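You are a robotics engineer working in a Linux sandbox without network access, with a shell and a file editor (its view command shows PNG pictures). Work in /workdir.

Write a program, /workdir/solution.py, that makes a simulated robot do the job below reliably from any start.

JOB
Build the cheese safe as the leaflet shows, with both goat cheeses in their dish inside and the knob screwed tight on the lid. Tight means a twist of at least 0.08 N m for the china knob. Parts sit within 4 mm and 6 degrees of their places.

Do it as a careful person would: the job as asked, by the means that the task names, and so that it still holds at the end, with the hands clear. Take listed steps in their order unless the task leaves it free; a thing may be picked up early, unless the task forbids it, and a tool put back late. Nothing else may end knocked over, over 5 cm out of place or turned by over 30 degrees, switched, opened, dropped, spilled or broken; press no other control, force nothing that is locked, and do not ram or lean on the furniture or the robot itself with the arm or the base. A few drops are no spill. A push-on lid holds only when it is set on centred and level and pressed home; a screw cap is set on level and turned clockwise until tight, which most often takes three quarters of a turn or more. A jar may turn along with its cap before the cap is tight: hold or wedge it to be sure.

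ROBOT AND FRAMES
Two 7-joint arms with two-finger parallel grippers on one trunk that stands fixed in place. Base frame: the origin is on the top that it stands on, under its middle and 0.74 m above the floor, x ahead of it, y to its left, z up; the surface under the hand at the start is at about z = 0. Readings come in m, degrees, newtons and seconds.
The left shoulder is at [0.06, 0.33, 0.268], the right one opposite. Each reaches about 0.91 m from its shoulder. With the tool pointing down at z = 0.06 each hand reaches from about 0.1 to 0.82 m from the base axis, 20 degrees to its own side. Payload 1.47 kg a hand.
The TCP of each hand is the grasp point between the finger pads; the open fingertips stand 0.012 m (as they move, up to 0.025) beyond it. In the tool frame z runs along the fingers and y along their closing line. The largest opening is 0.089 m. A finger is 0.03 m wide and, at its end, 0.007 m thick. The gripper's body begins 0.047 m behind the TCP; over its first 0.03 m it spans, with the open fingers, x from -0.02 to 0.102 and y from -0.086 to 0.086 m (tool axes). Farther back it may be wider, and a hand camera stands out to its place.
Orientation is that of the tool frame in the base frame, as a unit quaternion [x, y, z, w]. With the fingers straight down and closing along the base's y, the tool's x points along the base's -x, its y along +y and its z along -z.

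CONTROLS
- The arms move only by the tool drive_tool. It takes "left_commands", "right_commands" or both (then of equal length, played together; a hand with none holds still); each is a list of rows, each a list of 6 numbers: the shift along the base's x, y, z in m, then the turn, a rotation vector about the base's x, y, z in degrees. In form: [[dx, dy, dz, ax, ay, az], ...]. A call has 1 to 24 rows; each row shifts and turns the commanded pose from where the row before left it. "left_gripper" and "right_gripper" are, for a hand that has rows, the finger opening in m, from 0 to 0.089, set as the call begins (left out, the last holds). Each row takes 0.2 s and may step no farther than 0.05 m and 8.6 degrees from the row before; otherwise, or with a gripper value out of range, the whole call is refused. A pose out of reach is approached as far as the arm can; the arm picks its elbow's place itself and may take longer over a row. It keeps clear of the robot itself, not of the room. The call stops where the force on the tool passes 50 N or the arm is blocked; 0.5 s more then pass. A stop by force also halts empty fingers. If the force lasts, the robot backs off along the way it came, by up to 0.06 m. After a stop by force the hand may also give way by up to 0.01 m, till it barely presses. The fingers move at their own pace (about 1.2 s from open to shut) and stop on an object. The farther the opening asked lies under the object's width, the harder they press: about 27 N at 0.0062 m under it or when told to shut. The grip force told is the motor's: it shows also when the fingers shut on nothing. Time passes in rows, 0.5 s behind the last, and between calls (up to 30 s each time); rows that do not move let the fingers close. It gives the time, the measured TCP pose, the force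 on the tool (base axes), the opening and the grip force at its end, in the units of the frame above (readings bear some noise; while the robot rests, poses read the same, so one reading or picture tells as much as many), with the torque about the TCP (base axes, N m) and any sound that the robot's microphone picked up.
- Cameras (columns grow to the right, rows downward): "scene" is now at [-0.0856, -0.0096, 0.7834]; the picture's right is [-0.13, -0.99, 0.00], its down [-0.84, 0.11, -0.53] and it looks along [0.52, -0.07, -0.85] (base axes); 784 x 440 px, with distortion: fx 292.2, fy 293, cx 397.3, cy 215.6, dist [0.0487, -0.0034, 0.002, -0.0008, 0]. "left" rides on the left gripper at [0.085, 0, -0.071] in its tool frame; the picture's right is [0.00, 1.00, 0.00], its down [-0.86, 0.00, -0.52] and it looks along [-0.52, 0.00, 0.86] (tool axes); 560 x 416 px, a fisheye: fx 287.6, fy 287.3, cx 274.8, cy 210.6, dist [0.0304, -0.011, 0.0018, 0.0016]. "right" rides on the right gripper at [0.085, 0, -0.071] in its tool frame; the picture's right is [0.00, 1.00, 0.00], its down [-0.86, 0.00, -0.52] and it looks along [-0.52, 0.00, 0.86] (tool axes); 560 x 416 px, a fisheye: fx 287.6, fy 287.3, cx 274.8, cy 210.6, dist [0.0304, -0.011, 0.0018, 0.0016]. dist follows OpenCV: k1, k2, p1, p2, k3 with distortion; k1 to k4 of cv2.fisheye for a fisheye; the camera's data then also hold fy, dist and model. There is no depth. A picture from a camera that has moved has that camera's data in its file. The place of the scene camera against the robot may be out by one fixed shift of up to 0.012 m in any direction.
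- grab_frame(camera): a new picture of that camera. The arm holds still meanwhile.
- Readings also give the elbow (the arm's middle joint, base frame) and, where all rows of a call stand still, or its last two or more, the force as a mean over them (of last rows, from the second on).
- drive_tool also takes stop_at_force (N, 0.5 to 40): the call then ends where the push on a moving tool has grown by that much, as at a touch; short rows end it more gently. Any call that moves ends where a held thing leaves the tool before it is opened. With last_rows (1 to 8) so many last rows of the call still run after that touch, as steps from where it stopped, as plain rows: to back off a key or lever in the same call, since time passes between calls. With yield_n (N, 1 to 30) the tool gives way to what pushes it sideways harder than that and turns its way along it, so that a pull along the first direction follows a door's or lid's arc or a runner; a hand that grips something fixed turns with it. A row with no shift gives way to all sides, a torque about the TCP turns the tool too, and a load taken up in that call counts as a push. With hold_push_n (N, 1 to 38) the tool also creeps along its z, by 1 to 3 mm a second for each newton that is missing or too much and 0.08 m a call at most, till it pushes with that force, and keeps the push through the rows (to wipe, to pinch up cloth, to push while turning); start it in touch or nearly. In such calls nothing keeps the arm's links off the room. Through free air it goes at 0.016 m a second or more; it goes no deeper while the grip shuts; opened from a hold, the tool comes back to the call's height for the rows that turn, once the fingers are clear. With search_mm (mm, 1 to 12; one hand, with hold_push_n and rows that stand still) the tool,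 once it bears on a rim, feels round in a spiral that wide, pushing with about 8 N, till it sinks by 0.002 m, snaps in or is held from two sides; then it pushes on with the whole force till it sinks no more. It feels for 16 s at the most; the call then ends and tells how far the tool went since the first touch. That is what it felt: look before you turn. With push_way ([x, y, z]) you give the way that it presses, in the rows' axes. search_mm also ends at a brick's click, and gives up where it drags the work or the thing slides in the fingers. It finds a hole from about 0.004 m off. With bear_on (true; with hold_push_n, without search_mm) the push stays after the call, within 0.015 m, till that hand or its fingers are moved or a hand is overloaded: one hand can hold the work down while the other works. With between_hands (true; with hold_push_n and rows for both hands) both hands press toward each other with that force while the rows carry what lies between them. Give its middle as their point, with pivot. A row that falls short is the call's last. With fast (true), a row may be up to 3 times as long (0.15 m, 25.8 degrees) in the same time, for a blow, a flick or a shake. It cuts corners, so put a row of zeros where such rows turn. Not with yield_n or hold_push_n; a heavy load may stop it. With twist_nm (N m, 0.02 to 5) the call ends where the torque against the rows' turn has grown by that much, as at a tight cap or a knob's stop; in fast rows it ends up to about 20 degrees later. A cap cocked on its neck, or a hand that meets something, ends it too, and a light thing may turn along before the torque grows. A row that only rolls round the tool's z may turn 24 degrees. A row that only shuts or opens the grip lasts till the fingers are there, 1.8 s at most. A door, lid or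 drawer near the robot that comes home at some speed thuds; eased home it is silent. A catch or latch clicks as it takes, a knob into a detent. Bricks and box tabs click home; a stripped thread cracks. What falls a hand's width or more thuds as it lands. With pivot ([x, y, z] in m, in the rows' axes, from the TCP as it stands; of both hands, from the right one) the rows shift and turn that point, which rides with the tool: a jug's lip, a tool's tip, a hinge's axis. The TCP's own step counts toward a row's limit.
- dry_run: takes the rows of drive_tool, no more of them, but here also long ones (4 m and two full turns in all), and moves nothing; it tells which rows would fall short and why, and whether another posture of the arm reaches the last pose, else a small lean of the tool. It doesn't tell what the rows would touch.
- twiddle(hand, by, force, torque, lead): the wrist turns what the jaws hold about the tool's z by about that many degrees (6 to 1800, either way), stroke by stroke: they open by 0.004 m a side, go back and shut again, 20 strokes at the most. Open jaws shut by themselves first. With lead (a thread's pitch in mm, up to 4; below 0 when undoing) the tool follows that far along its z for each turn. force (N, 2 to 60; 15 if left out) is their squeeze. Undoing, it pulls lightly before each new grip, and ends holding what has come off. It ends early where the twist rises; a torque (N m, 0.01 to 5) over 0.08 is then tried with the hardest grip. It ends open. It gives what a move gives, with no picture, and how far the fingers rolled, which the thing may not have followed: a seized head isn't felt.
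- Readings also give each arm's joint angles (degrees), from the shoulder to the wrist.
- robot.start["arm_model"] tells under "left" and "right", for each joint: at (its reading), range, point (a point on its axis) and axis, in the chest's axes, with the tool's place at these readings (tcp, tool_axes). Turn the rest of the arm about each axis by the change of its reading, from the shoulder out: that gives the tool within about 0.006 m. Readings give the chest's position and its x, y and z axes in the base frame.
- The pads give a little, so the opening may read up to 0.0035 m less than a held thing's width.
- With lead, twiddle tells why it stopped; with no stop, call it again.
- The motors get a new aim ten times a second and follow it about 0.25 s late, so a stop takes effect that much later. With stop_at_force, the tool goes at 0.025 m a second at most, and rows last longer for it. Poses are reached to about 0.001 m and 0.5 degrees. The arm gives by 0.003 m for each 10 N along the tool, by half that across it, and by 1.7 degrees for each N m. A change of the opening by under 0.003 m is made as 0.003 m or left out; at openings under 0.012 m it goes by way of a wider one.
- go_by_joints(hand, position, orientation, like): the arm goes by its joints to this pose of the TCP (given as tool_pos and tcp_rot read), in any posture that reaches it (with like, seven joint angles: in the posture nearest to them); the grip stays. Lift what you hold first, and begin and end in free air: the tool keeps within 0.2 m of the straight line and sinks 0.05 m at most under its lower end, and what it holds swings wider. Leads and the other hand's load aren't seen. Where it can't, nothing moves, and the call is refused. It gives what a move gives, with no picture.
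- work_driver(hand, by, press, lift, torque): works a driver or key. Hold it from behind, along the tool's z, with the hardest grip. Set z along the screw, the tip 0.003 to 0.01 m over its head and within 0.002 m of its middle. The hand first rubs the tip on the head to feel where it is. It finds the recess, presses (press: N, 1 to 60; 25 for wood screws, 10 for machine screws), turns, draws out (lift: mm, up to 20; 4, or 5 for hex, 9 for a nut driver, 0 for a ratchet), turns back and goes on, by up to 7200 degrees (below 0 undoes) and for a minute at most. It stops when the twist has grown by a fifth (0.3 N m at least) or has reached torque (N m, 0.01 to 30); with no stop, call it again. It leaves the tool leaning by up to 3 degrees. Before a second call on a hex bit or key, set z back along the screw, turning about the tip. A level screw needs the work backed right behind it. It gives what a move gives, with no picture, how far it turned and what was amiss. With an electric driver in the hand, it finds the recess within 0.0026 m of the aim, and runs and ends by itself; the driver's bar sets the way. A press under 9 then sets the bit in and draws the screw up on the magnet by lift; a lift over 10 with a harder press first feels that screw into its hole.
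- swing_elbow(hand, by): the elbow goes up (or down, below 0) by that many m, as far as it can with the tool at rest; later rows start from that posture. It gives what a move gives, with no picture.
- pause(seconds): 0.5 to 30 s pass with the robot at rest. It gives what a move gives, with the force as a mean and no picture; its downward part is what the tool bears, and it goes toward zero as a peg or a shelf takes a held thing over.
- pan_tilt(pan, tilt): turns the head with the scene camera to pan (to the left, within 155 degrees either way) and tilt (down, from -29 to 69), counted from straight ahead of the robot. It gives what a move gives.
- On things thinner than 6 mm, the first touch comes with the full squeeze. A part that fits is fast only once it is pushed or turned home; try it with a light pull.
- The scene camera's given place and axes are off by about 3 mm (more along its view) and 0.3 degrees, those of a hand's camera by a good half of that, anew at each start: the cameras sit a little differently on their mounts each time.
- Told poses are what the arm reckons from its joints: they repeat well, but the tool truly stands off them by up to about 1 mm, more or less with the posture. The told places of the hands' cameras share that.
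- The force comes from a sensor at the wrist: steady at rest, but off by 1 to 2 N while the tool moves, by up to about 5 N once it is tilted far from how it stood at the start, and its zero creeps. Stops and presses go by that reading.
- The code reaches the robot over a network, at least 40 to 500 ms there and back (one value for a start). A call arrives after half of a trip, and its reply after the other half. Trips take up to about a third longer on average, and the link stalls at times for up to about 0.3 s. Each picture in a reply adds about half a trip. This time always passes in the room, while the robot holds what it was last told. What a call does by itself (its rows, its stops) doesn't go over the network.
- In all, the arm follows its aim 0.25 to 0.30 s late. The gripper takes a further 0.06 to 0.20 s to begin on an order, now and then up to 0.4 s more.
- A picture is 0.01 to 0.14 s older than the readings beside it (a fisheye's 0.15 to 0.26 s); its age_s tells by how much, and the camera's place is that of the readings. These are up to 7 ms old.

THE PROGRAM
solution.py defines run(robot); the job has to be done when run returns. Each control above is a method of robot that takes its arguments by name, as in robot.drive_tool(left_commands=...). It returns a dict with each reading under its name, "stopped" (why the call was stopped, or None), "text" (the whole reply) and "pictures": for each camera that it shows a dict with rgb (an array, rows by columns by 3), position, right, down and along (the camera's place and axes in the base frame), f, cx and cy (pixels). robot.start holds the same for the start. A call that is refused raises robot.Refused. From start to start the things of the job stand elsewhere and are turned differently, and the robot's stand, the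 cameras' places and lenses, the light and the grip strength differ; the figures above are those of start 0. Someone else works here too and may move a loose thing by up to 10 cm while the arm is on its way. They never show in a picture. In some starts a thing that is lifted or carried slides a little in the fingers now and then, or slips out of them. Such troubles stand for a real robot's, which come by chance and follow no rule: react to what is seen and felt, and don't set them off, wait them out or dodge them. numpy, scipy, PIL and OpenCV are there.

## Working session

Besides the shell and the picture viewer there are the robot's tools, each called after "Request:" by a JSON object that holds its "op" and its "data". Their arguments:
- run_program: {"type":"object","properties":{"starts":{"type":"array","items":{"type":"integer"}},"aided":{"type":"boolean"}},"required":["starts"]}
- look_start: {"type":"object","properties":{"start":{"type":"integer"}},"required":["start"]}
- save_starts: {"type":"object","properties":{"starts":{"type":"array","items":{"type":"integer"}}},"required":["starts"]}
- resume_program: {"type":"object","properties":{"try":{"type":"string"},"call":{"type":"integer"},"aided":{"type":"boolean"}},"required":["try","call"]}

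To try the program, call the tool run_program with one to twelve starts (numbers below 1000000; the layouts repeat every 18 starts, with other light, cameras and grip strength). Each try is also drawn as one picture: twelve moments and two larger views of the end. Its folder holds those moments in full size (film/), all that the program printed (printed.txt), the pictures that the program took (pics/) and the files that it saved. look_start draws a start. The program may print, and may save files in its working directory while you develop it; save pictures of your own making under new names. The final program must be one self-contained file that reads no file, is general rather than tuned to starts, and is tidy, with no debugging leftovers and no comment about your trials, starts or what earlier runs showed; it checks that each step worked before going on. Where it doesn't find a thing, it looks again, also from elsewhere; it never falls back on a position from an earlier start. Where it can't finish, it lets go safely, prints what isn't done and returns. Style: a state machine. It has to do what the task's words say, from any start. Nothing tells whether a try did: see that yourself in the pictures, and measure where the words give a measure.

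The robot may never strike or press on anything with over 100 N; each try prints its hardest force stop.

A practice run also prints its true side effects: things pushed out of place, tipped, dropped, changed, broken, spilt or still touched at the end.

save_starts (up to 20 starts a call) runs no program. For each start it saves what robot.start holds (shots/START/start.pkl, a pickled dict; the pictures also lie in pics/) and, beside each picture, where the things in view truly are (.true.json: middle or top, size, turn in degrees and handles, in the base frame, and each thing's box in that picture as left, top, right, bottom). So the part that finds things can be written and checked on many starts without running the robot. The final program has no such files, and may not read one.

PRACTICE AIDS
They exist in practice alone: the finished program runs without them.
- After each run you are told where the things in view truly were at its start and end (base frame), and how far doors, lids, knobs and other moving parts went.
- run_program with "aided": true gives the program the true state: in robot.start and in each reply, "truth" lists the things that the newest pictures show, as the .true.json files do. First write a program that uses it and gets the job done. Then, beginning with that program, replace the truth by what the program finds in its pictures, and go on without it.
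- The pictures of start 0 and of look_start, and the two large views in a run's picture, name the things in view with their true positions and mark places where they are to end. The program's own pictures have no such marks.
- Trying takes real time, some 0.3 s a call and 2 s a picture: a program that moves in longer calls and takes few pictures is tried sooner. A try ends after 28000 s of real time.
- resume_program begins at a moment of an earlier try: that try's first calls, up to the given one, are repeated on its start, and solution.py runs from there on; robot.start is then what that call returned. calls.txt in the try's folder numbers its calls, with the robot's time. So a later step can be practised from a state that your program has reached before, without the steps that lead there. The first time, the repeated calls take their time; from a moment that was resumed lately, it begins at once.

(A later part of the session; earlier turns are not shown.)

```bash
cd /workdir && wc -l dev/src/*.py && cat dev/src/a_geom.py dev/src/b_shapes.py
```

```text
  144 dev/src/a_geom.py
  172 dev/src/b_shapes.py
  307 dev/src/c_vision.py
  222 dev/src/d_world.py
  142 dev/src/e_search.py
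  130 dev/src/f_arm.py
  178 dev/src/g_plan.py
  154 dev/src/gz_fallen.py
  532 dev/src/h_machine.py
 1981 total
"""Builds the cheese safe: dish, cheeses, posts, long panels, short panels, lid and knob.

The hand cameras find each part by its edges. A state machine takes the parts to their places in
the leaflet's order and checks each move by sight and by touch before it goes on.
"""
import copy
from contextlib import suppress
from dataclasses import dataclass, field, replace
from enum import Enum, auto
from heapq import heapify, heappop, heappush
from itertools import chain, count as counter, islice, product

import cv2
import numpy as np
from scipy.ndimage import gaussian_filter, map_coordinates, maximum_filter1d
from scipy.spatial.transform import Rotation

MM = 1e-3
UP = np.array([0.0, 0.0, 1.0])


class Trouble(Exception):
    """Something did not go as it should."""


class OutOfReach(Trouble):
    """An arm cannot get to a pose."""


class Slipped(Trouble):
    """Something that both fingers touched has left them."""


# ---------------------------------------------------------------- poses (4 x 4 matrices) and boxes

def unit(v):
    return v / (np.linalg.norm(v, axis=-1, keepdims=True) + 1e-12)


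def frame(position=(0, 0, 0), rotation=np.eye(3)):
    pose = np.eye(4)
    pose[:3, :3], pose[:3, 3] = rotation, position
    return pose


def shift(x=0.0, y=0.0, z=0.0):
    return frame((x, y, z))


def turn(x=0.0, y=0.0, z=0.0):
    """A turn by a rotation vector in degrees."""
    return frame(rotation=cv2.Rodrigues(np.radians([x, y, z]))[0])


def nudge(step):
    """A small move, given in mm and degrees."""
    return shift(*np.multiply(step[:3], MM)) @ turn(*step[3:])


def inverse(pose):
    return frame(-pose[:3, :3].T @ pose[:3, 3], pose[:3, :3].T)


def apply(pose, points):
    return points @ pose[:3, :3].T + pose[:3, 3]


def difference(start, end):
    """Shift (m) and rotation vector (degrees) that lead from one pose to another, in base axes."""
    rotation = Rotation.from_matrix(end[:3, :3] @ start[:3, :3].T)
    return np.r_[end[:3, 3] - start[:3, 3], rotation.as_rotvec(degrees=True)]


def moved(pose, step):
    return frame(pose[:3, 3] + step[:3], turn(*step[3:])[:3, :3] @ pose[:3, :3])


def apart(first, second):
    """Distance (m) and angle (degrees) between two poses."""
    step = difference(first, second)
    return np.linalg.norm(step[:3]), np.linalg.norm(step[3:])


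def near(first, second, millimetres, degrees):
    distance, angle = apart(first, second)
    return distance < millimetres * MM and angle < degrees


def heading(pose):
    return np.degrees(np.arctan2(pose[1, 0], pose[0, 0]))


def tilt(pose):
    return np.degrees(np.arccos(np.clip(pose[2, 2], -1, 1)))


def askew(pose):
    """How many degrees a pose is from resting on a face."""
    return np.degrees(np.arccos(min(np.abs(pose[2, :3]).max(), 1)))


def box(middle, size):
    """A box as its pose and half sizes, from its middle and size in mm."""
    return shift(*np.multiply(middle, MM)), np.multiply(size, MM / 2)


def placed(pose, boxes, margin=0.0):
    return [(pose @ own, half + margin) for own, half in boxes]


def corners(boxes):
    signs = np.array(list(product((-1, 1), repeat=3)))
    return np.vstack([apply(pose, signs * half) for pose, half in boxes])


def gaps(first, second):
    """For each pair of boxes their distance along a separating axis; less than 0 if they cut into each other."""
    (a, half_a), (b, half_b) = (map(np.array, zip(*boxes)) for boxes in (first, second))
    i, j = np.indices((len(a), len(b))).reshape(2, -1)
    axes_a, axes_b = a[i, :3, :3].transpose(0, 2, 1), b[j, :3, :3].transpose(0, 2, 1)
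    across = unit(np.cross(axes_a[:, :, None], axes_b[:, None]).reshape(-1, 9, 3))
    axes = np.concatenate([axes_a, axes_b, across], 1)
    spans = (np.abs(axes @ (b[j, :3, 3:] - a[i, :3, 3:]))
             - np.abs(axes @ a[i, :3, :3]) @ half_a[i, :, None]
             - np.abs(axes @ b[j, :3, :3]) @ half_b[j, :, None])
    return np.where(np.linalg.norm(axes, axis=2) > 0.999, spans[..., 0], -np.inf).max(1)


def gap(first, second):
    return gaps(first, second).min() if first and second else np.inf


def hidden(eye, points, boxes):
    """Which points lie behind one of the boxes, as seen from the eye."""
    behind = np.zeros(len(points), bool)
    for pose, half in boxes:
        start = (eye - pose[:3, 3]) @ pose[:3, :3]
        rays = (points - eye) @ pose[:3, :3] + 1e-12
        low, high = (-half - start) / rays, (half - start) / rays
        enter, leave = np.minimum(low, high).max(1), np.maximum(low, high).min(1)
        behind |= (enter < leave) & (enter < 1) & (leave > 0)
    return behind


# ---------------------------------------------------------------- shapes (measures in mm)

def rectangle(length, width, x=0, y=0):
    return np.array([(-1, -1), (1, -1), (1, 1), (-1, 1)]) * (length / 2, width / 2) + (x, y)


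def circle(radius, x=0, count=48):
    angles = np.linspace(0, 2 * np.pi, count, endpoint=False)
    return np.c_[x + radius * np.cos(angles), radius * np.sin(angles)]


def loop(outline, z):
    points = np.c_[outline, np.full(len(outline), z)]
    return list(zip(points, np.roll(points, -1, 0)))


def uprights(outline, low, high):
    return [(np.r_[point, low], np.r_[point, high]) for point in outline]


def prism(outline, low, high):
    return loop(outline, low) + loop(outline, high) + uprights(outline, low, high)


class Angular:
    """A thing that shows fixed edges. Points are spaced along them, with at least so many on each."""

    def __init__(self, edges, boxes, spacing, least=1, solids=None):
        points, tangents = [], []
        for start, end in edges:
            count = max(least, int(np.linalg.norm(end - start) / spacing) - 1)
            points += list(np.linspace(start, end, count + 2)[1:-1] * MM)
            tangents += [unit(end - start)] * count
        self.points, self.tangents, self.boxes = np.array(points), np.array(tangents), boxes
        self.hull, self.solids = corners(boxes), solids or boxes

    def outline(self, pose, picture):
        """Points on the edges that face the camera, with their directions, in the thing's frame."""
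        own = placed(pose, self.solids, -0.05 * MM)
        seen = ~hidden(picture.eye, apply(pose, self.points), own)
        return self.points[seen], self.tangents[seen]


class Round:
    """A turned thing, made of convex pieces that are given as (radius, height) pairs."""

    def __init__(self, pieces, boxes):
        self.pieces = [np.vstack([np.c_[circle(radius), np.full(48, z)] for radius, z in piece]) * MM
                       for piece in pieces]
        self.boxes, self.hull = boxes, np.vstack(self.pieces)

    def outline(self, pose, picture):
        """Points on the silhouette, with their directions, in the thing's frame."""
        flat = [picture.project(apply(pose, piece)).astype(np.float32) for piece in self.pieces]
        hulls = [cv2.convexHull(pixels, returnPoints=False)[:, 0] for pixels in flat]
        points, tangents = [], []
        for k, (piece, hull) in enumerate(zip(self.pieces, hulls)):
            ring = piece[np.r_[hull, hull[0]]]
            length = np.r_[0, np.cumsum(np.linalg.norm(np.diff(ring, axis=0), axis=1))]
            even = np.linspace(0, length[-1], 60, endpoint=False)
            ring = np.stack([np.interp(even, length, values) for values in ring.T], 1)
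            others = [flat[n][hulls[n]] for n in range(len(flat)) if n != k]
            free = [all(cv2.pointPolygonTest(other, tuple(pixel), False) < 0 for other in others)
                    for pixel in picture.project(apply(pose, ring))]
            points.append(ring[free])
            tangents.append(unit(np.roll(ring, -1, 0) - np.roll(ring, 1, 0))[free])
        return np.vstack(points), np.vstack(tangents)


def drum(diameter, low, high):
    """Boxes that together come close to a cylinder."""
    plank = [box((0, 0, (low + high) / 2), (diameter, 0.41 * diameter, high - low))]
    return [placed(turn(z=angle), plank)[0] for angle in (0, 45, 90, 135)]


def board_shape():
    return Angular(loop(rectangle(310, 260), 10), [box((0, 0, 5), (310, 260, 10))], 6)


def base_shape():
    edges = loop(rectangle(196, 156), 26) + loop(rectangle(119, 59), 26)
    for x, y in MORTISES:
        edges += loop(rectangle(21, 21, x, y), 26)
    return Angular(edges, [box((0, 0, 13), (196, 156, 26))], 3)


def dish_shape():
    edges = prism(rectangle(116, 56), 0, 16) + loop(circle(25, -28), 16) + loop(circle(25, 28), 16)
    return Angular(edges, [box((0, 0, 8), (116, 56, 16))], 3)


def cheese_shape():
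    upper = [(21.3, 29.5), (20.7, 31.8), (19.1, 33.4), (16.8, 34)]
    return Round([upper + [(22, 17)] + [(radius, 34 - z) for radius, z in upper]], drum(44, 0, 34))


def knob_shape():
    head, neck = [(9.7, 13.5), (15, 18), (15, 28), (14, 30), (12, 31)], [(9.7, 0), (9.7, 13.5)]
    return Round([head, neck], drum(30, 16, 31) + drum(19, 0, 16))


def post_shape():
    """A square post with grooves along its +x and +y faces."""
    section = np.array([(-10, -10), (10, -10), (10, -3.5), (5, -3.5), (5, 3.5), (10, 3.5),
                        (10, 10), (3.5, 10), (3.5, 5), (-3.5, 5), (-3.5, 10), (-10, 10)])
    edges = loop(section, 0) + loop(section, 115) + uprights(section[np.abs(section).max(1) == 10], 0, 115)
    pieces = ((-2.5, -2.5, 15, 15), (0, -6.75, 20, 6.5), (-6.75, 0, 6.5, 20), (6.75, 6.75, 6.5, 6.5))
    solids = [box((x, y, 57.5), (length, width, 115)) for x, y, length, width in pieces]
    return Angular(edges, [box((0, 0, 57.5), (20, 20, 115))], 6, 4, solids)


def panel_shape(length):
    """A frame with gauze in it; its bevels make it look a little thinner than it is."""
    window = [(np.r_[x0, y, z0], np.r_[x1, y, z1]) for y in (-2.75, 2.75)
              for (x0, z0, _), (x1, z1, _) in loop(rectangle(length - 26, 69, 0, 47.5), 0)]
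    return Angular(prism(rectangle(length, 5.5), 0, 95) + window, [box((0, 0, 47.5), (length, 5.5, 95))], 7, 6)


def lid_shape():
    """The lid, from the underside of its plug up; the stud stands on top."""
    boxes = [box((0, 0, 12), (188, 148, 8)), box((0, 0, 4), (142, 102, 8)), box((0, 0, 22), (6, 6, 12))]
    return Angular(loop(rectangle(188, 148), 16), boxes, 3)


def fingers_shape():
    """The outline of the wide open fingers as their own camera sees it, in the tool's frame."""
    lines = np.array([((14, 48, 10.5), (14, 50.5, 10.5)), ((14, 52.65, 9), (14, 52.65, -2)),
                      ((11, 44.1, 9), (-11, 44.1, 9)), ((-14, 44.1, 7), (-14, 44.1, -10))])
    return Angular([*lines, *lines * (1, -1, 1)], body_boxes(0)[:1], 100, 8)


def fingertip(opening):
    """How far the fingertips stand beyond the TCP at this opening, in m."""
    return np.sqrt(0.055 ** 2 - (opening / 2 - 0.009) ** 2) - 0.030


def finger_boxes(opening):
    tip, inner = fingertip(opening) / MM, opening / 2 / MM
    parts = ((30, inner, inner + 7, 0, 19), (30, inner, inner + 13, 18, 45), (36, max(inner - 6, 6), inner + 38, 42, 68))
    return [box((0, side * (near + far) / 2, tip - (front + back) / 2), (width, far - near, back - front))
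            for side in (-1, 1) for width, near, far, front, back in parts]


def finger_hulls(opening):
    """The fingers with the room that they take up: on the outside they taper from the knuckle to the tip."""
    tip = shift(0, opening / 2 + 6.5 * MM, fingertip(opening))
    flank = placed(tip @ turn(x=31), [box((0, -3, -26), (30, 6, 52))])
    return finger_boxes(opening) + flank + placed(turn(z=180), flank)


def body_boxes(opening):
    """Palm, camera, the gripper's body and the wrist, in the tool's frame."""
    return [box((0, 0, -62), (44, max(opening / MM + 84, 112), 30)), box((62, 0, -85), (84, 50, 76)),
            box((0, 0, -125), (84, 130, 100)), box((0, 0, -235), (100, 100, 120))]


def hand_boxes(opening):
    return finger_hulls(opening) + body_boxes(opening)


# What holds a panel, a post and the lid on their boards, as it stands on the table.
CLIP = [box((0, y, 20), (60, 4, 20)) for y in (-5.5, 5.5)]
SOCKET = [placed(turn(z=angle), [box((12.3, 0, 15.5), (3.4, 28, 11))])[0] for angle in (0, 90, 180, 270)]
RAILS = [box((x, 0, 16), (10, 100, 12)) for x in (-45, 45)]

WIDE_OPEN = 88.8
MORTISES = [(-75, -55), (75, -55), (75, 55), (-75, 55)]
DOWN = turn(y=180)
STANDING, OVERTURNED = np.eye(4), turn(x=180)
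LYING, ON_END = turn(x=90), shift(z=47.5 * MM) @ turn(y=90) @ shift(z=-47.5 * MM)
```

```bash
cd /workdir && cat dev/src/h_machine.py
```

```text
# ---------------------------------------------------------------- the state machine

class State(Enum):
    SURVEY = auto()         # look over the table and find all things
    CHOOSE = auto()         # pick the next part, the hand and the grip
    APPROACH = auto()       # bring the open fingers round the part
    DRAG = auto()           # slide a fallen panel along the table
    ERECT = auto()          # roll a fallen panel up till it stands
    GRASP = auto()          # shut the fingers and lift the part
    CARRY = auto()          # take it over its goal
    ALIGN = auto()          # see how part and goal lie to each other
    INSERT = auto()         # feel it into its place
    SCREW = auto()          # turn the knob tight
    RELEASE = auto()        # let go and see that it sits right
    RECOVER = auto()        # after trouble: get the hand free
    FINISH = auto()         # hands clear, and report


# Where each hand's camera surveys the table from: x, y and the tool's yaw.
VIEWPOINTS = {"right": ((0.32, -0.46, 170), (0.38, -0.40, 140), (0.33, -0.28, 180), (0.40, -0.20, 215),
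                        (0.33, -0.08, 190), (0.26, -0.02, 235)),
              "left": ((0.33, 0.36, 180), (0.33, 0.28, 235), (0.33, 0.17, 180), (0.40, 0.08, 140),
                       (0.28, -0.05, 165), (0.26, -0.16, 130))}


@dataclass
class Stage:
    """A stretch of the way down into a place. Heights are in mm over the goal."""
    top: float
    bottom: float
    passed: float           # under this height it is through
    force: float            # the push at which it gives up, in N
    lean: np.ndarray = field(default_factory=lambda: np.eye(4))
    hinge: float = None     # where along a panel (mm) it is already caught in a groove


def stages(world, job):
    """A panel goes in aslant, one end after the other; other parts go straight."""
    kind, depth = job.thing.kind, job.depth
    if kind in PANELS and not depth:
        return [Stage(12, -20, np.inf, 5)]
    if depth < 15:
        return [Stage(depth + 3, -6, 2.5 if depth else np.inf, 1.5)]
    seat = Stage(3, -6, 6, 4)
    if depth < 50:
        return [Stage(depth + 3, depth - 7, depth - 5, 3 if kind is POST else 1.1), seat]
    end = kind.shape.hull[:, 0].max() / MM
    mouth = inverse(job.goal) @ kind.likeness(world.pose_of(job.place, depth), job.goal)
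    seen, meant = world.posts_at(job.place, depth)
    spread = (abs(seen[1] - seen[0]) - abs(meant[1] - meant[0])) / MM - 2.5 * (job.rounds % 2)
    first, second = (mouth @ shift(x * MM) @ turn(y=np.degrees(5 / end))
                     for x in (min(spread / 2 - 1.7, 0), max(1.5 - spread / 2, 0)))
    return [Stage(depth + 8, depth, depth + 1.2, 1.1, first),
            Stage(depth - 1, depth - 10, depth - 8.8, 1.1, second, end), seat]


def search_offsets(job, stage):
    """Where to try, beside the aim: a spiral, or for a panel to and fro across its grooves."""
    kind = job.thing.kind
    if kind not in PANELS:
        spacing = (0.55 + 0.2 * job.rounds) * kind.play * MM
        return [turn(z=angle) @ shift(spacing * np.sqrt(count)) @ turn(z=-angle)
                for count, angle in enumerate(137.5 * np.arange(9) + 60 * job.rounds)]
    across = (-1) ** job.rounds * (0.7 + 0.15 * job.rounds) * np.array([0, 1, -1, 2, -2, 3, -3])
    if stage.hinge is None:
        return [shift(y=y * MM) for y in across]
    hinge = shift(stage.hinge * MM)
    return [hinge @ turn(z=np.degrees(y / 2 / stage.hinge)) @ inverse(hinge) for y in across]


class Builder:
    MOST_TROUBLES, MOST_JOBS, MOST_ROUNDS, MOST_SURVEYS = 15, 45, 4, 4

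    def __init__(self, robot):
        self.arms = [Arm(robot, side) for side in ("right", "left")]
        self.world, self.job = World(), None
        self.holding = self.tight = False
        self.troubles = self.jobs_begun = self.idle_surveys = 0

    def run(self):
        state = State.SURVEY
        while state is not None:
            try:
                state = getattr(self, state.name.lower())()
            except Trouble as trouble:
                print(f"{state.name}: {trouble}")
                self.troubles += 1
                state = State.RECOVER if self.troubles < self.MOST_TROUBLES + 5 else State.FINISH

    # -- states

    def survey(self):
        if not self.world.leaflet:      # a first survey that made no sense is not built on
            self.world = World()
        world, pictures, self.job = self.world, [], None
        self.idle_surveys += 1
        if self.idle_surveys > self.MOST_SURVEYS:
            return State.FINISH
        elsewhere = shift(0.015 * (self.troubles % 3), 0.02 * ((self.troubles + 1) % 3 - 1), 0.44)
        for arm in sorted(self.arms, key=lambda arm: arm.parked):
            own = [self.view(arm, elsewhere @ shift(x, y) @ turn(z=yaw) @ DOWN @ turn(y=25) @ shift(-0.085, 0, 0.071))
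                   for x, y, yaw in VIEWPOINTS[arm.side]]
            pictures += own if arm.calibrated else self.calibrate(arm, own)
        take_stock(world, pictures)
        if not world.all(BASE) or not world.leaflet:
            raise Trouble(f"the {world.missing()[0].name} is not in sight")
        for place in PLACES:
            for thing in world.all(place.kind):
                if thing.place is None:
                    world.assign(thing)
        return State.CHOOSE

    def choose(self):
        world, places = self.world, self.world.open_places()
        self.jobs_begun += 1
        if self.jobs_begun > self.MOST_JOBS or self.troubles > self.MOST_TROUBLES or (self.tight and not places):
            return State.FINISH
        if not places:
            knob = world.all(KNOB)[0]
            self.job = self.plan(list(grips(knob, exact=True)), [(knob.place, pose) for pose in KNOB.turns(knob.pose)])
        else:
            kind = PLACES[places[0]].kind
            things = [thing for thing in world.all(kind) if thing.place is None]
            if not things:
                raise Trouble(f"a {kind.name} is not in sight")
            places = world.open_places(kind)
            goals = [(place, pose) for place in places for pose in kind.turns(world.pose_of(place))]
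            in_the_way = [thing for thing in things if abs(thing.pose[2, 2]) < 0.85 or any(
                gap(thing.boxes(), Thing(kind, world.pose_of(place)).boxes()) < 0 for place in places)]
            rest = [thing for thing in things if thing not in in_the_way]
            self.job = self.plan_for(in_the_way, goals) or self.plan_for(rest, goals) or self.plan_room(things)
        if self.job is None:
            raise Trouble("neither hand can get at the next part")
        self.job.thing.pose, self.idle_surveys = self.job.pose, 0
        return State.APPROACH

    def approach(self):
        job, arm, thing = self.job, self.job.arm, self.job.thing
        if thing.kind is LID:       # once it is in the hand it hides its place
            self.see_goal(self.view(arm, self.tool_at(110)))
        self.go(arm, self.over_thing(50), job.opening)
        picture = arm.look()
        self.see_attitude(picture)
        self.see_part(picture, STILL_THERE)
        if not near(thing.pose, job.pose, 15, 15):
            return State.CHOOSE
        arm.prepare(job.tools()[0])
        for room, least in ((6, STILL_THERE), (None, GONE)):
            if arm.steer(self.over_thing(room), step=4, guard=5):
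                raise Trouble(f"the hand touched something on its way to the {thing.kind.name}")
            self.see_part(arm.look(), least)
        return job.deed or State.GRASP

    def drag(self):
        job, arm = self.job, self.job.arm
        free, lowest, jams = arm.lift, 3 * MM + fingertip(job.opening * MM), 0
        self.world.forget(job.thing)
        for tool in job.way:
            with suppress(Slipped):
                height = arm.aim[2, 3] + MM * (arm.lift > free + 7)
                jams += arm.follow([shift(z=height - tool[2, 3]) @ tool], step=6, rest=2, guard=8)
                arm.feel((arm.aim[2, 3] - lowest) / MM, free + 3)
                if jams > 1 or arm.lift < free + 1.5:
                    break
        self.withdraw(arm)
        return State.SURVEY

    def erect(self):
        arm, (first, *_, last) = self.job.arm, self.job.way
        axes = np.array([unit((first - last)[:3, 3] * (1, 1, 0)), UP])
        away, height = axes @ (first - last)[:3, 3] * (1, -1)
        self.world.forget(self.job.thing)
        if not arm.follow([shift(*(height - away - 15 * MM) * axes[0]) @ arm.aim], step=2, guard=1.5):
            raise Trouble("the panel does not come up against its wall")
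        # Only a fingertip that is all but on the table keeps its hold on the edge.
        arm.follow([shift(*2 * MM * axes[0]) @ arm.aim])
        arm.feel(6, arm.lift + 1.5)
        arm.follow([shift(z=MM) @ arm.aim])
        arm.follow([shift(*-4 * MM * axes[0]) @ arm.aim])
        low = arm.pose[2, 3]
        for angle in range(10, 91, 10):
            if angle <= 50:
                slope = np.degrees(np.arcsin((arm.pose[2, 3] - low) / height))
                hinge = frame(arm.pose[:3, 3] - roll(height, slope) @ axes, first[:3, :3])
            way = [shift(*roll(height - 2.5 * MM, slope) @ axes) @ hinge for slope in (angle - 5, angle)]
            if arm.follow(way, rest=2, guard=12):
                break
        self.withdraw(arm)
        return State.SURVEY

    def grasp(self):
        job, arm, kind = self.job, self.job.arm, self.job.thing.kind
        way = job.tools()
        if arm.follow(way[:1], step=4, rest=2, guard=6):
            raise Trouble(f"the hand touched something at the {kind.name}")
        job.thing.pose = way[-1] @ inverse(job.grip)
        arm.grip(kind.closing)
        if way[1:]:
            arm.follow(way[1:], step=4)
        for extra in (0.6, 1.2):
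            if kind is CHEESE and arm.squeeze < 2.5:
                arm.grip(job.opening)
                arm.grip(kind.closing - extra)
        if not self.holds():
            raise Trouble(f"the fingers did not shut on the {kind.name}")
        if job.thing.place is not None:
            return State.SCREW
        self.holding, job.origin = True, job.thing.pose
        self.world.note_holder(job.thing)
        arm.follow([cleared(arm.aim, job.boxes(), self.world.obstacles(job.thing) + HOLDERS)], step=10)
        self.see_load(arm.look())
        return State.CARRY

    def carry(self):
        job, arm = self.job, self.job.arm
        self.travel(arm, self.tool_at(job.depth + 25), job.boxes(), self.world.obstacles(job.thing), step=25)
        self.see_load(arm.look())
        arm.prepare(self.tool_at(0))
        return State.ALIGN

    def align(self):
        job, arm = self.job, self.job.arm
        aside = shift(y=25 * MM * (job.depth > 50))     # a panel right over its place hides the far post
        if arm.steer(self.tool_at(job.depth + 20, aside), step=4, guard=4):
            raise Trouble(f"the {job.thing.kind.name} touched something on its way")
        picture = arm.look()
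        self.see_load(picture)
        self.see_goal(picture)
        return State.INSERT

    def insert(self):
        job, arm, kind = self.job, self.job.arm, self.job.thing.kind
        free, found, way = arm.lift, np.eye(4), stages(self.world, job)
        arm.follow([self.tool_at(job.depth + 15, way[0].lean)], step=8, rest=0)
        for stage in way:
            found = self.peck(stage, found, free)
            if found is None:
                break
        else:
            return State.SCREW if kind is KNOB and job.place is not None else State.RELEASE
        arm.follow([shift(z=(job.depth + 20 - self.height()) * MM) @ arm.aim], step=10)
        job.rounds += 1
        if job.rounds >= self.MOST_ROUNDS:
            raise Trouble(f"the {kind.name} does not go into its place")
        return State.ALIGN

    def screw(self):
        job, arm, world, self.holding = self.job, self.job.arm, self.world, False
        lid, top = world.supports(job.place)[0], self.tool_at(0)[2, 3]
        for turns in range(2, 14, 2):
            self.tight = "twist" in (arm.twiddle(by=720, force=15, torque=0.14, lead=1)["stopped"] or "")
            world.move(lid, shift(*(arm.pose - lid.pose)[:2, 3]) @ lid.pose)
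            if self.tight:
                break
            # The lid has some play and follows the fingers, so they lead it over the middle of the base.
            spot = arm.pose[:2, 3] + np.clip((world.all(BASE)[0].pose - arm.pose)[:2, 3], -2 * MM, 2 * MM)
            arm.steer(shift(*spot, top - min(turns * MM, THREAD)) @ turn(z=heading(arm.pose @ DOWN)) @ DOWN)
        job.goal = world.pose_of(job.place)
        return State.RELEASE

    def release(self):
        job, arm, thing = self.job, self.job.arm, self.job.thing
        # A panel that stands free is easily upset; fingers that stay close to it steady it.
        arm.grip(thing.kind.width + 7 if thing.kind in PANELS and not job.depth else job.opening)
        self.holding, thing.pose, thing.place = False, job.goal, job.place
        self.withdraw(arm)
        picture = arm.look()
        self.see_goal(picture)
        if thing.kind is KNOB and job.place is not None:
            self.see_knob_home(picture)
        elif self.see(thing, picture, STILL_THERE):
            self.world.assign(thing)
        else:
            thing.place = None
            raise Trouble(f"the {thing.kind.name} is not seen where it was put")
        if thing.place != job.place:
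            raise Trouble(f"the {thing.kind.name} does not sit in its place")
        print(f"The {thing.kind.name} is {'set down' if job.place is None else 'in place'}.")
        return State.CHOOSE

    def recover(self):
        job = self.job
        if self.holding and self.holds() and job.origin is not None:
            upright = tilt(job.origin) < 1 and job.origin[2, 3] > 5 * MM
            job.depth = upright * (11 if job.thing.kind is POST else 20 if job.thing.kind in PANELS else 0)
            job.goal, job.origin, job.place, job.rounds = job.origin, None, None, 0
            return State.CARRY
        if self.holding:
            self.let_go()
        elif job and len(job.way) > 1:
            job.arm.beyond.append(job.way[0])
        if job and not job.arm.parked:
            job.arm.grip(max(job.opening, job.arm.width / MM))
            self.withdraw(job.arm)
        return State.SURVEY if self.troubles <= self.MOST_TROUBLES else State.FINISH

    def finish(self):
        for arm in self.arms:
            try:
                if self.holding and arm is self.job.arm:
                    self.let_go()
                self.park(arm)
            except Trouble as trouble:
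                print(f"FINISH: {trouble}")
        undone = [PLACES[place].kind.name + " not in place" for place in self.world.open_places()]
        undone += [] if self.tight else ["knob not screwed tight"]
        print("Not done: " + ", ".join(undone) if undone else "The cheese safe is built.")

    # -- choosing

    def plan(self, holds, goals=None):
        """The easiest job that an arm can do, tried out without moving."""
        arms = list(self.arms)
        while first := next(jobs(self.world, arms, holds, goals), None):
            arm, beyond = first.arm, set()
            arms.remove(arm)
            self.use(arm)
            for job in jobs(self.world, [arm], holds, goals):
                pick, put = job.way[0], job.goal @ job.grip if goals else job.way[-1]
                if len(beyond) > 50:
                    break
                if beyond & {landmark(pick), landmark(put)}:
                    continue
                there = thinned(route(arm, arm.aim, backed_off(pick, 0.05), hand_boxes(job.opening * MM),
                                      self.world.obstacles()))
                onward = route(arm, job.way[-1], put, job.boxes(), self.world.obstacles(job.thing)) if goals else job.way
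                if not arm.reaches(there + [pick]):
                    beyond.add(landmark(pick))
                elif not arm.reaches(there + [pick] + thinned(onward) + [put]):
                    beyond.add(landmark(put))
                else:
                    return job
        return None

    def plan_regrip(self, thing, keep_off=()):
        """A job that stands a thing up where it can be gripped better, or lays it where that can be done next."""
        spots, holds = free_spots(self.world, thing, self.arms, list(keep_off)), all_holds(thing)
        upright, sideways = (set_downs(thing.kind, spots, rest) for rest in (STANDING, turn(y=90)))
        if job := self.plan(holds, upright):
            return job
        if thing.kind is KNOB and abs(thing.pose[2, 2]) < 0.5:
            holds += rough_grips(thing)
        for _ in range(12):
            job = self.plan(holds, sideways)
            laid = job and all_holds(replace(thing, pose=job.goal))
            if not job or any(jobs(self.world.without(thing), self.arms, laid, upright)):
                return job
            sideways = [goal for goal in sideways if not np.allclose(goal[1][:, 2:], job.goal[:, 2:], atol=1e-3)]
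        return None

    def plan_for(self, things, goals):
        """A job that takes one of the things to a goal, or else one that brings that nearer."""
        offers = (holds for thing in things if thing.kind in PANELS for holds in rescues(self.world, self.arms, thing))
        return (self.plan([hold for thing in things for hold in grips(thing, exact=True)], goals)
                or next(filter(None, chain(map(self.plan_regrip, things), map(self.plan, offers))), None))

    def plan_room(self, things):
        """A job that takes a loose thing out of the way to one of these."""
        return next(filter(None, (self.plan_regrip(other, thing.boxes(60 * MM)) for thing in things
                                  for other in blockers(self.world, self.arms, thing))), None)

    # -- looking

    def calibrate(self, arm, pictures):
        """Works out how the camera truly sits on the hand; gives the pictures anew, corrected for that."""
        arm.mount = mount_by_fingers(pictures)
        pictures = [picture.remounted(arm.mount) for picture in pictures]
        base = find_base(pictures)
        if base is not None:
            radius, bearing = arm.polar(base @ DOWN)[:2]
            close = [self.view(arm, arm.unpolar(radius, bearing, 0.2, yaw)) for yaw in (180, 290, 70)]
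            arm.mount, arm.calibrated = mount_by_base(base, pictures + close), True
        return [picture.remounted(arm.mount) for picture in pictures]

    def see(self, thing, picture, least):
        """Measures a thing close up; False if it is in view but agrees with the picture by less than least."""
        wide, others = (8, 5, 3, 2, 1.5), self.world.without(thing)
        trials = [(0, (3, 2, 1.5), 0), (0, wide, 0.03)]
        if thing.kind in PANELS and thing.place is None:
            trials += [(along, wide, 0.08) for along in (-10, -5, 5, 10)]
        fits = [(*measure(others, replace(thing, pose=thing.pose @ shift(along * MM)), [picture], (3, 3, 0.3),
                          reaches=reaches), handicap) for along, reaches, handicap in trials]
        pose, score, _ = max(fits, key=lambda entry: (entry[1] or 0) - entry[2])
        if score is not None and score >= STILL_THERE:
            self.world.move(thing, pose)
        return score is None or score >= least

    def see_attitude(self, picture):
        """From close by a part may turn out to lie in another way than it seemed to from afar."""
        thing = self.job.thing
        trial = replace(thing)
        if thing.place is None and not (thing.kind.period and self.see(thing, picture, SEEN)):
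            if settle(self.world.without(thing), trial, [picture]) >= PLAINLY_SEEN:
                thing.pose = thing.kind.likeness(trial.pose, thing.pose)

    def see_part(self, picture, least):
        """Measures the part that is to be taken; if it is not there, it has to be sought anew."""
        thing = self.job.thing
        if not self.see(thing, picture, least):
            self.world.forget(thing)
            raise Trouble(f"the {thing.kind.name} is not where it was")

    def see_knob_home(self, picture):
        """Checks that the knob has gone down its thread; a twist alone could be a knob that is askew."""
        knob = self.job.thing
        top, knob.pose = self.job.goal, shift(z=-THREAD / 2) @ self.job.goal
        knob.pose = measure(self.world, knob, [picture], (0.2, 0.2, 4), reaches=(8, 5, 3, 2, 1.5))[0]
        self.tight &= top[2, 3] - knob.pose[2, 3] > THREAD / 2
        if not self.tight:
            raise Trouble("the knob is not screwed home")

    def see_goal(self, picture):
        """Measures the things that make up the goal, and moves the goal along with them."""
        job, world = self.job, self.world
        if job.place is None:
            return
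        before, supports = world.pose_of(job.place), world.supports(job.place)
        for things in (supports, world.all(BASE) + supports):
            if all([self.see(thing, picture, GONE) for thing in things][-len(supports):]):
                job.goal = world.pose_of(job.place) @ inverse(before) @ job.goal
                return
        raise Trouble(f"a {supports[0].kind.name} is not where it was")

    def see_load(self, picture):
        """Measures how the part sits in the fingers; it may have slid or turned in them."""
        job, kind, shape = self.job, self.job.thing.kind, self.job.thing.kind.shape
        if not self.holds():
            raise Trouble(f"the {kind.name} is no longer in the fingers")
        if kind in PANELS and not job.depth:    # it settles in the fingers as it is set down
            return
        known = picture.tool @ inverse(job.grip)
        if kind in PANELS:
            pose = fit_edge_on(shape, known, picture)
            if near(pose, known, 2.5, 1.2):
                pose = moved(known, difference(known, pose) / 2)
            pose = fit(shape, pose, [picture], (0, 0.5, 0, 0.2, 0, 0.2), about=picture.tool, reaches=(4, 2.5, 1.5))
        else:
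            pose = fit_held(shape, known, picture, 3 if kind is LID else 0.2)
        job.thing.pose, job.grip = pose, inverse(pose) @ picture.tool

    def holds(self):
        arm = self.job.arm
        return arm.squeeze > 1.5 and -4 < arm.width / MM - self.job.thing.kind.width < self.job.leeway

    def over_thing(self, room):
        """The tool's pose with the fingertips so many mm over the part; for None, round it."""
        job = self.job
        tool = job.tools()[0]
        tips = corners(placed(tool, finger_boxes(job.thing.kind.width * MM)))[:, 2].min()
        return tool if room is None else backed_off(tool, max(job.thing.heights().max() + room * MM - tips, 0))

    def tool_at(self, height, offset=np.eye(4)):
        """The tool's pose with the load so many mm over its goal."""
        return shift(z=height * MM) @ self.job.goal @ offset @ self.job.grip

    def height(self):
        """How many mm the load is over its goal."""
        job = self.job
        return ((job.arm.pose @ inverse(job.grip))[2, 3] - job.goal[2, 3]) / MM

    # -- moves that several states use

    def peck(self, stage, start, free):
        """Tries spots round a start till the load gets through a stage, and gives that spot."""
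        arm, top = self.job.arm, stage.top
        for offset in search_offsets(self.job, stage):
            spot = start @ offset
            if arm.steer(self.tool_at(top, spot @ stage.lean), step=3, rest=2, guard=max(4, 2 * stage.force)):
                return spot if self.height() < stage.passed else None
            arm.feel(self.height() - stage.bottom, min(arm.lift, free + 0.7) + stage.force)
            if self.height() < stage.passed:
                return spot
            top = self.height() + 2.5
            arm.follow([shift(z=3 * MM) @ arm.aim], rest=0)
        return None

    def let_go(self):
        """Lowers what the hand still holds till it rests on something; where it then lies has to be seen."""
        job, self.holding = self.job, False
        self.world.forget(job.thing)
        if self.holds():
            job.arm.follow([shift(z=-0.2) @ job.arm.aim], step=3, guard=4)
            job.arm.grip(job.opening)

    def withdraw(self, arm):
        """Lifts the empty hand clear; where it cannot go straight up, it goes aslant."""
        rise = cleared(arm.aim, hand_boxes(arm.width), self.world.obstacles())[2, 3] - arm.aim[2, 3] + 20 * MM
        ways = [shift(x * rise, y * rise) @ backed_off(arm.aim, rise)
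                for x, y in ((0, 0), (0.4, 0), (0.2, 0.4), (0.2, -0.4))]
        way = next((way for way in ways if arm.reaches([way])), ways[0])
        for _ in range(2):
            with suppress(Slipped):
                return arm.follow([way], step=10)

    def use(self, arm):
        """Gets the other arm out of this one's way."""
        for other in self.arms:
            if other is not arm:
                self.park(other)

    def travel(self, arm, end, boxes, obstacles, **options):
        """Goes over all obstacles to above a pose; an arm that is in its own way first unwinds, high up."""
        for _ in range(2):
            path = route(arm, arm.aim, end, boxes, obstacles)
            with suppress(OutOfReach):
                if arm.reaches(thinned(path)):
                    return arm.follow(path, **options)
            radius, bearing, height, *attitude = arm.polar(arm.aim)
            arm.unwind(arm.unpolar(np.clip(radius, 0.33, 0.45), bearing, max(height, 0.33), *attitude))
        return arm.follow(route(arm, arm.aim, end, boxes, obstacles), **options)

    def go(self, arm, end, opening):
        """Takes the empty hand over all obstacles to a pose in free air."""
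        self.travel(arm, end, hand_boxes(max(arm.width, opening * MM)), self.world.obstacles(), opening=opening, rest=0)
        arm.follow([end], opening=opening)

    def park(self, arm):
        if not arm.parked:
            if 0.25 < arm.aim[2, 3] < 0.34:
                arm.follow([shift(z=0.34 - arm.aim[2, 3]) @ arm.aim], rest=0)
            self.go(arm, arm.unpolar(0.42, 68 * arm.outward, 0.35), WIDE_OPEN)
            arm.unwind(arm.aim)
            arm.parked = True

    def view(self, arm, pose):
        self.use(arm)
        self.go(arm, pose, WIDE_OPEN)
        return arm.look()


def run(robot):
    Builder(robot).run()
```

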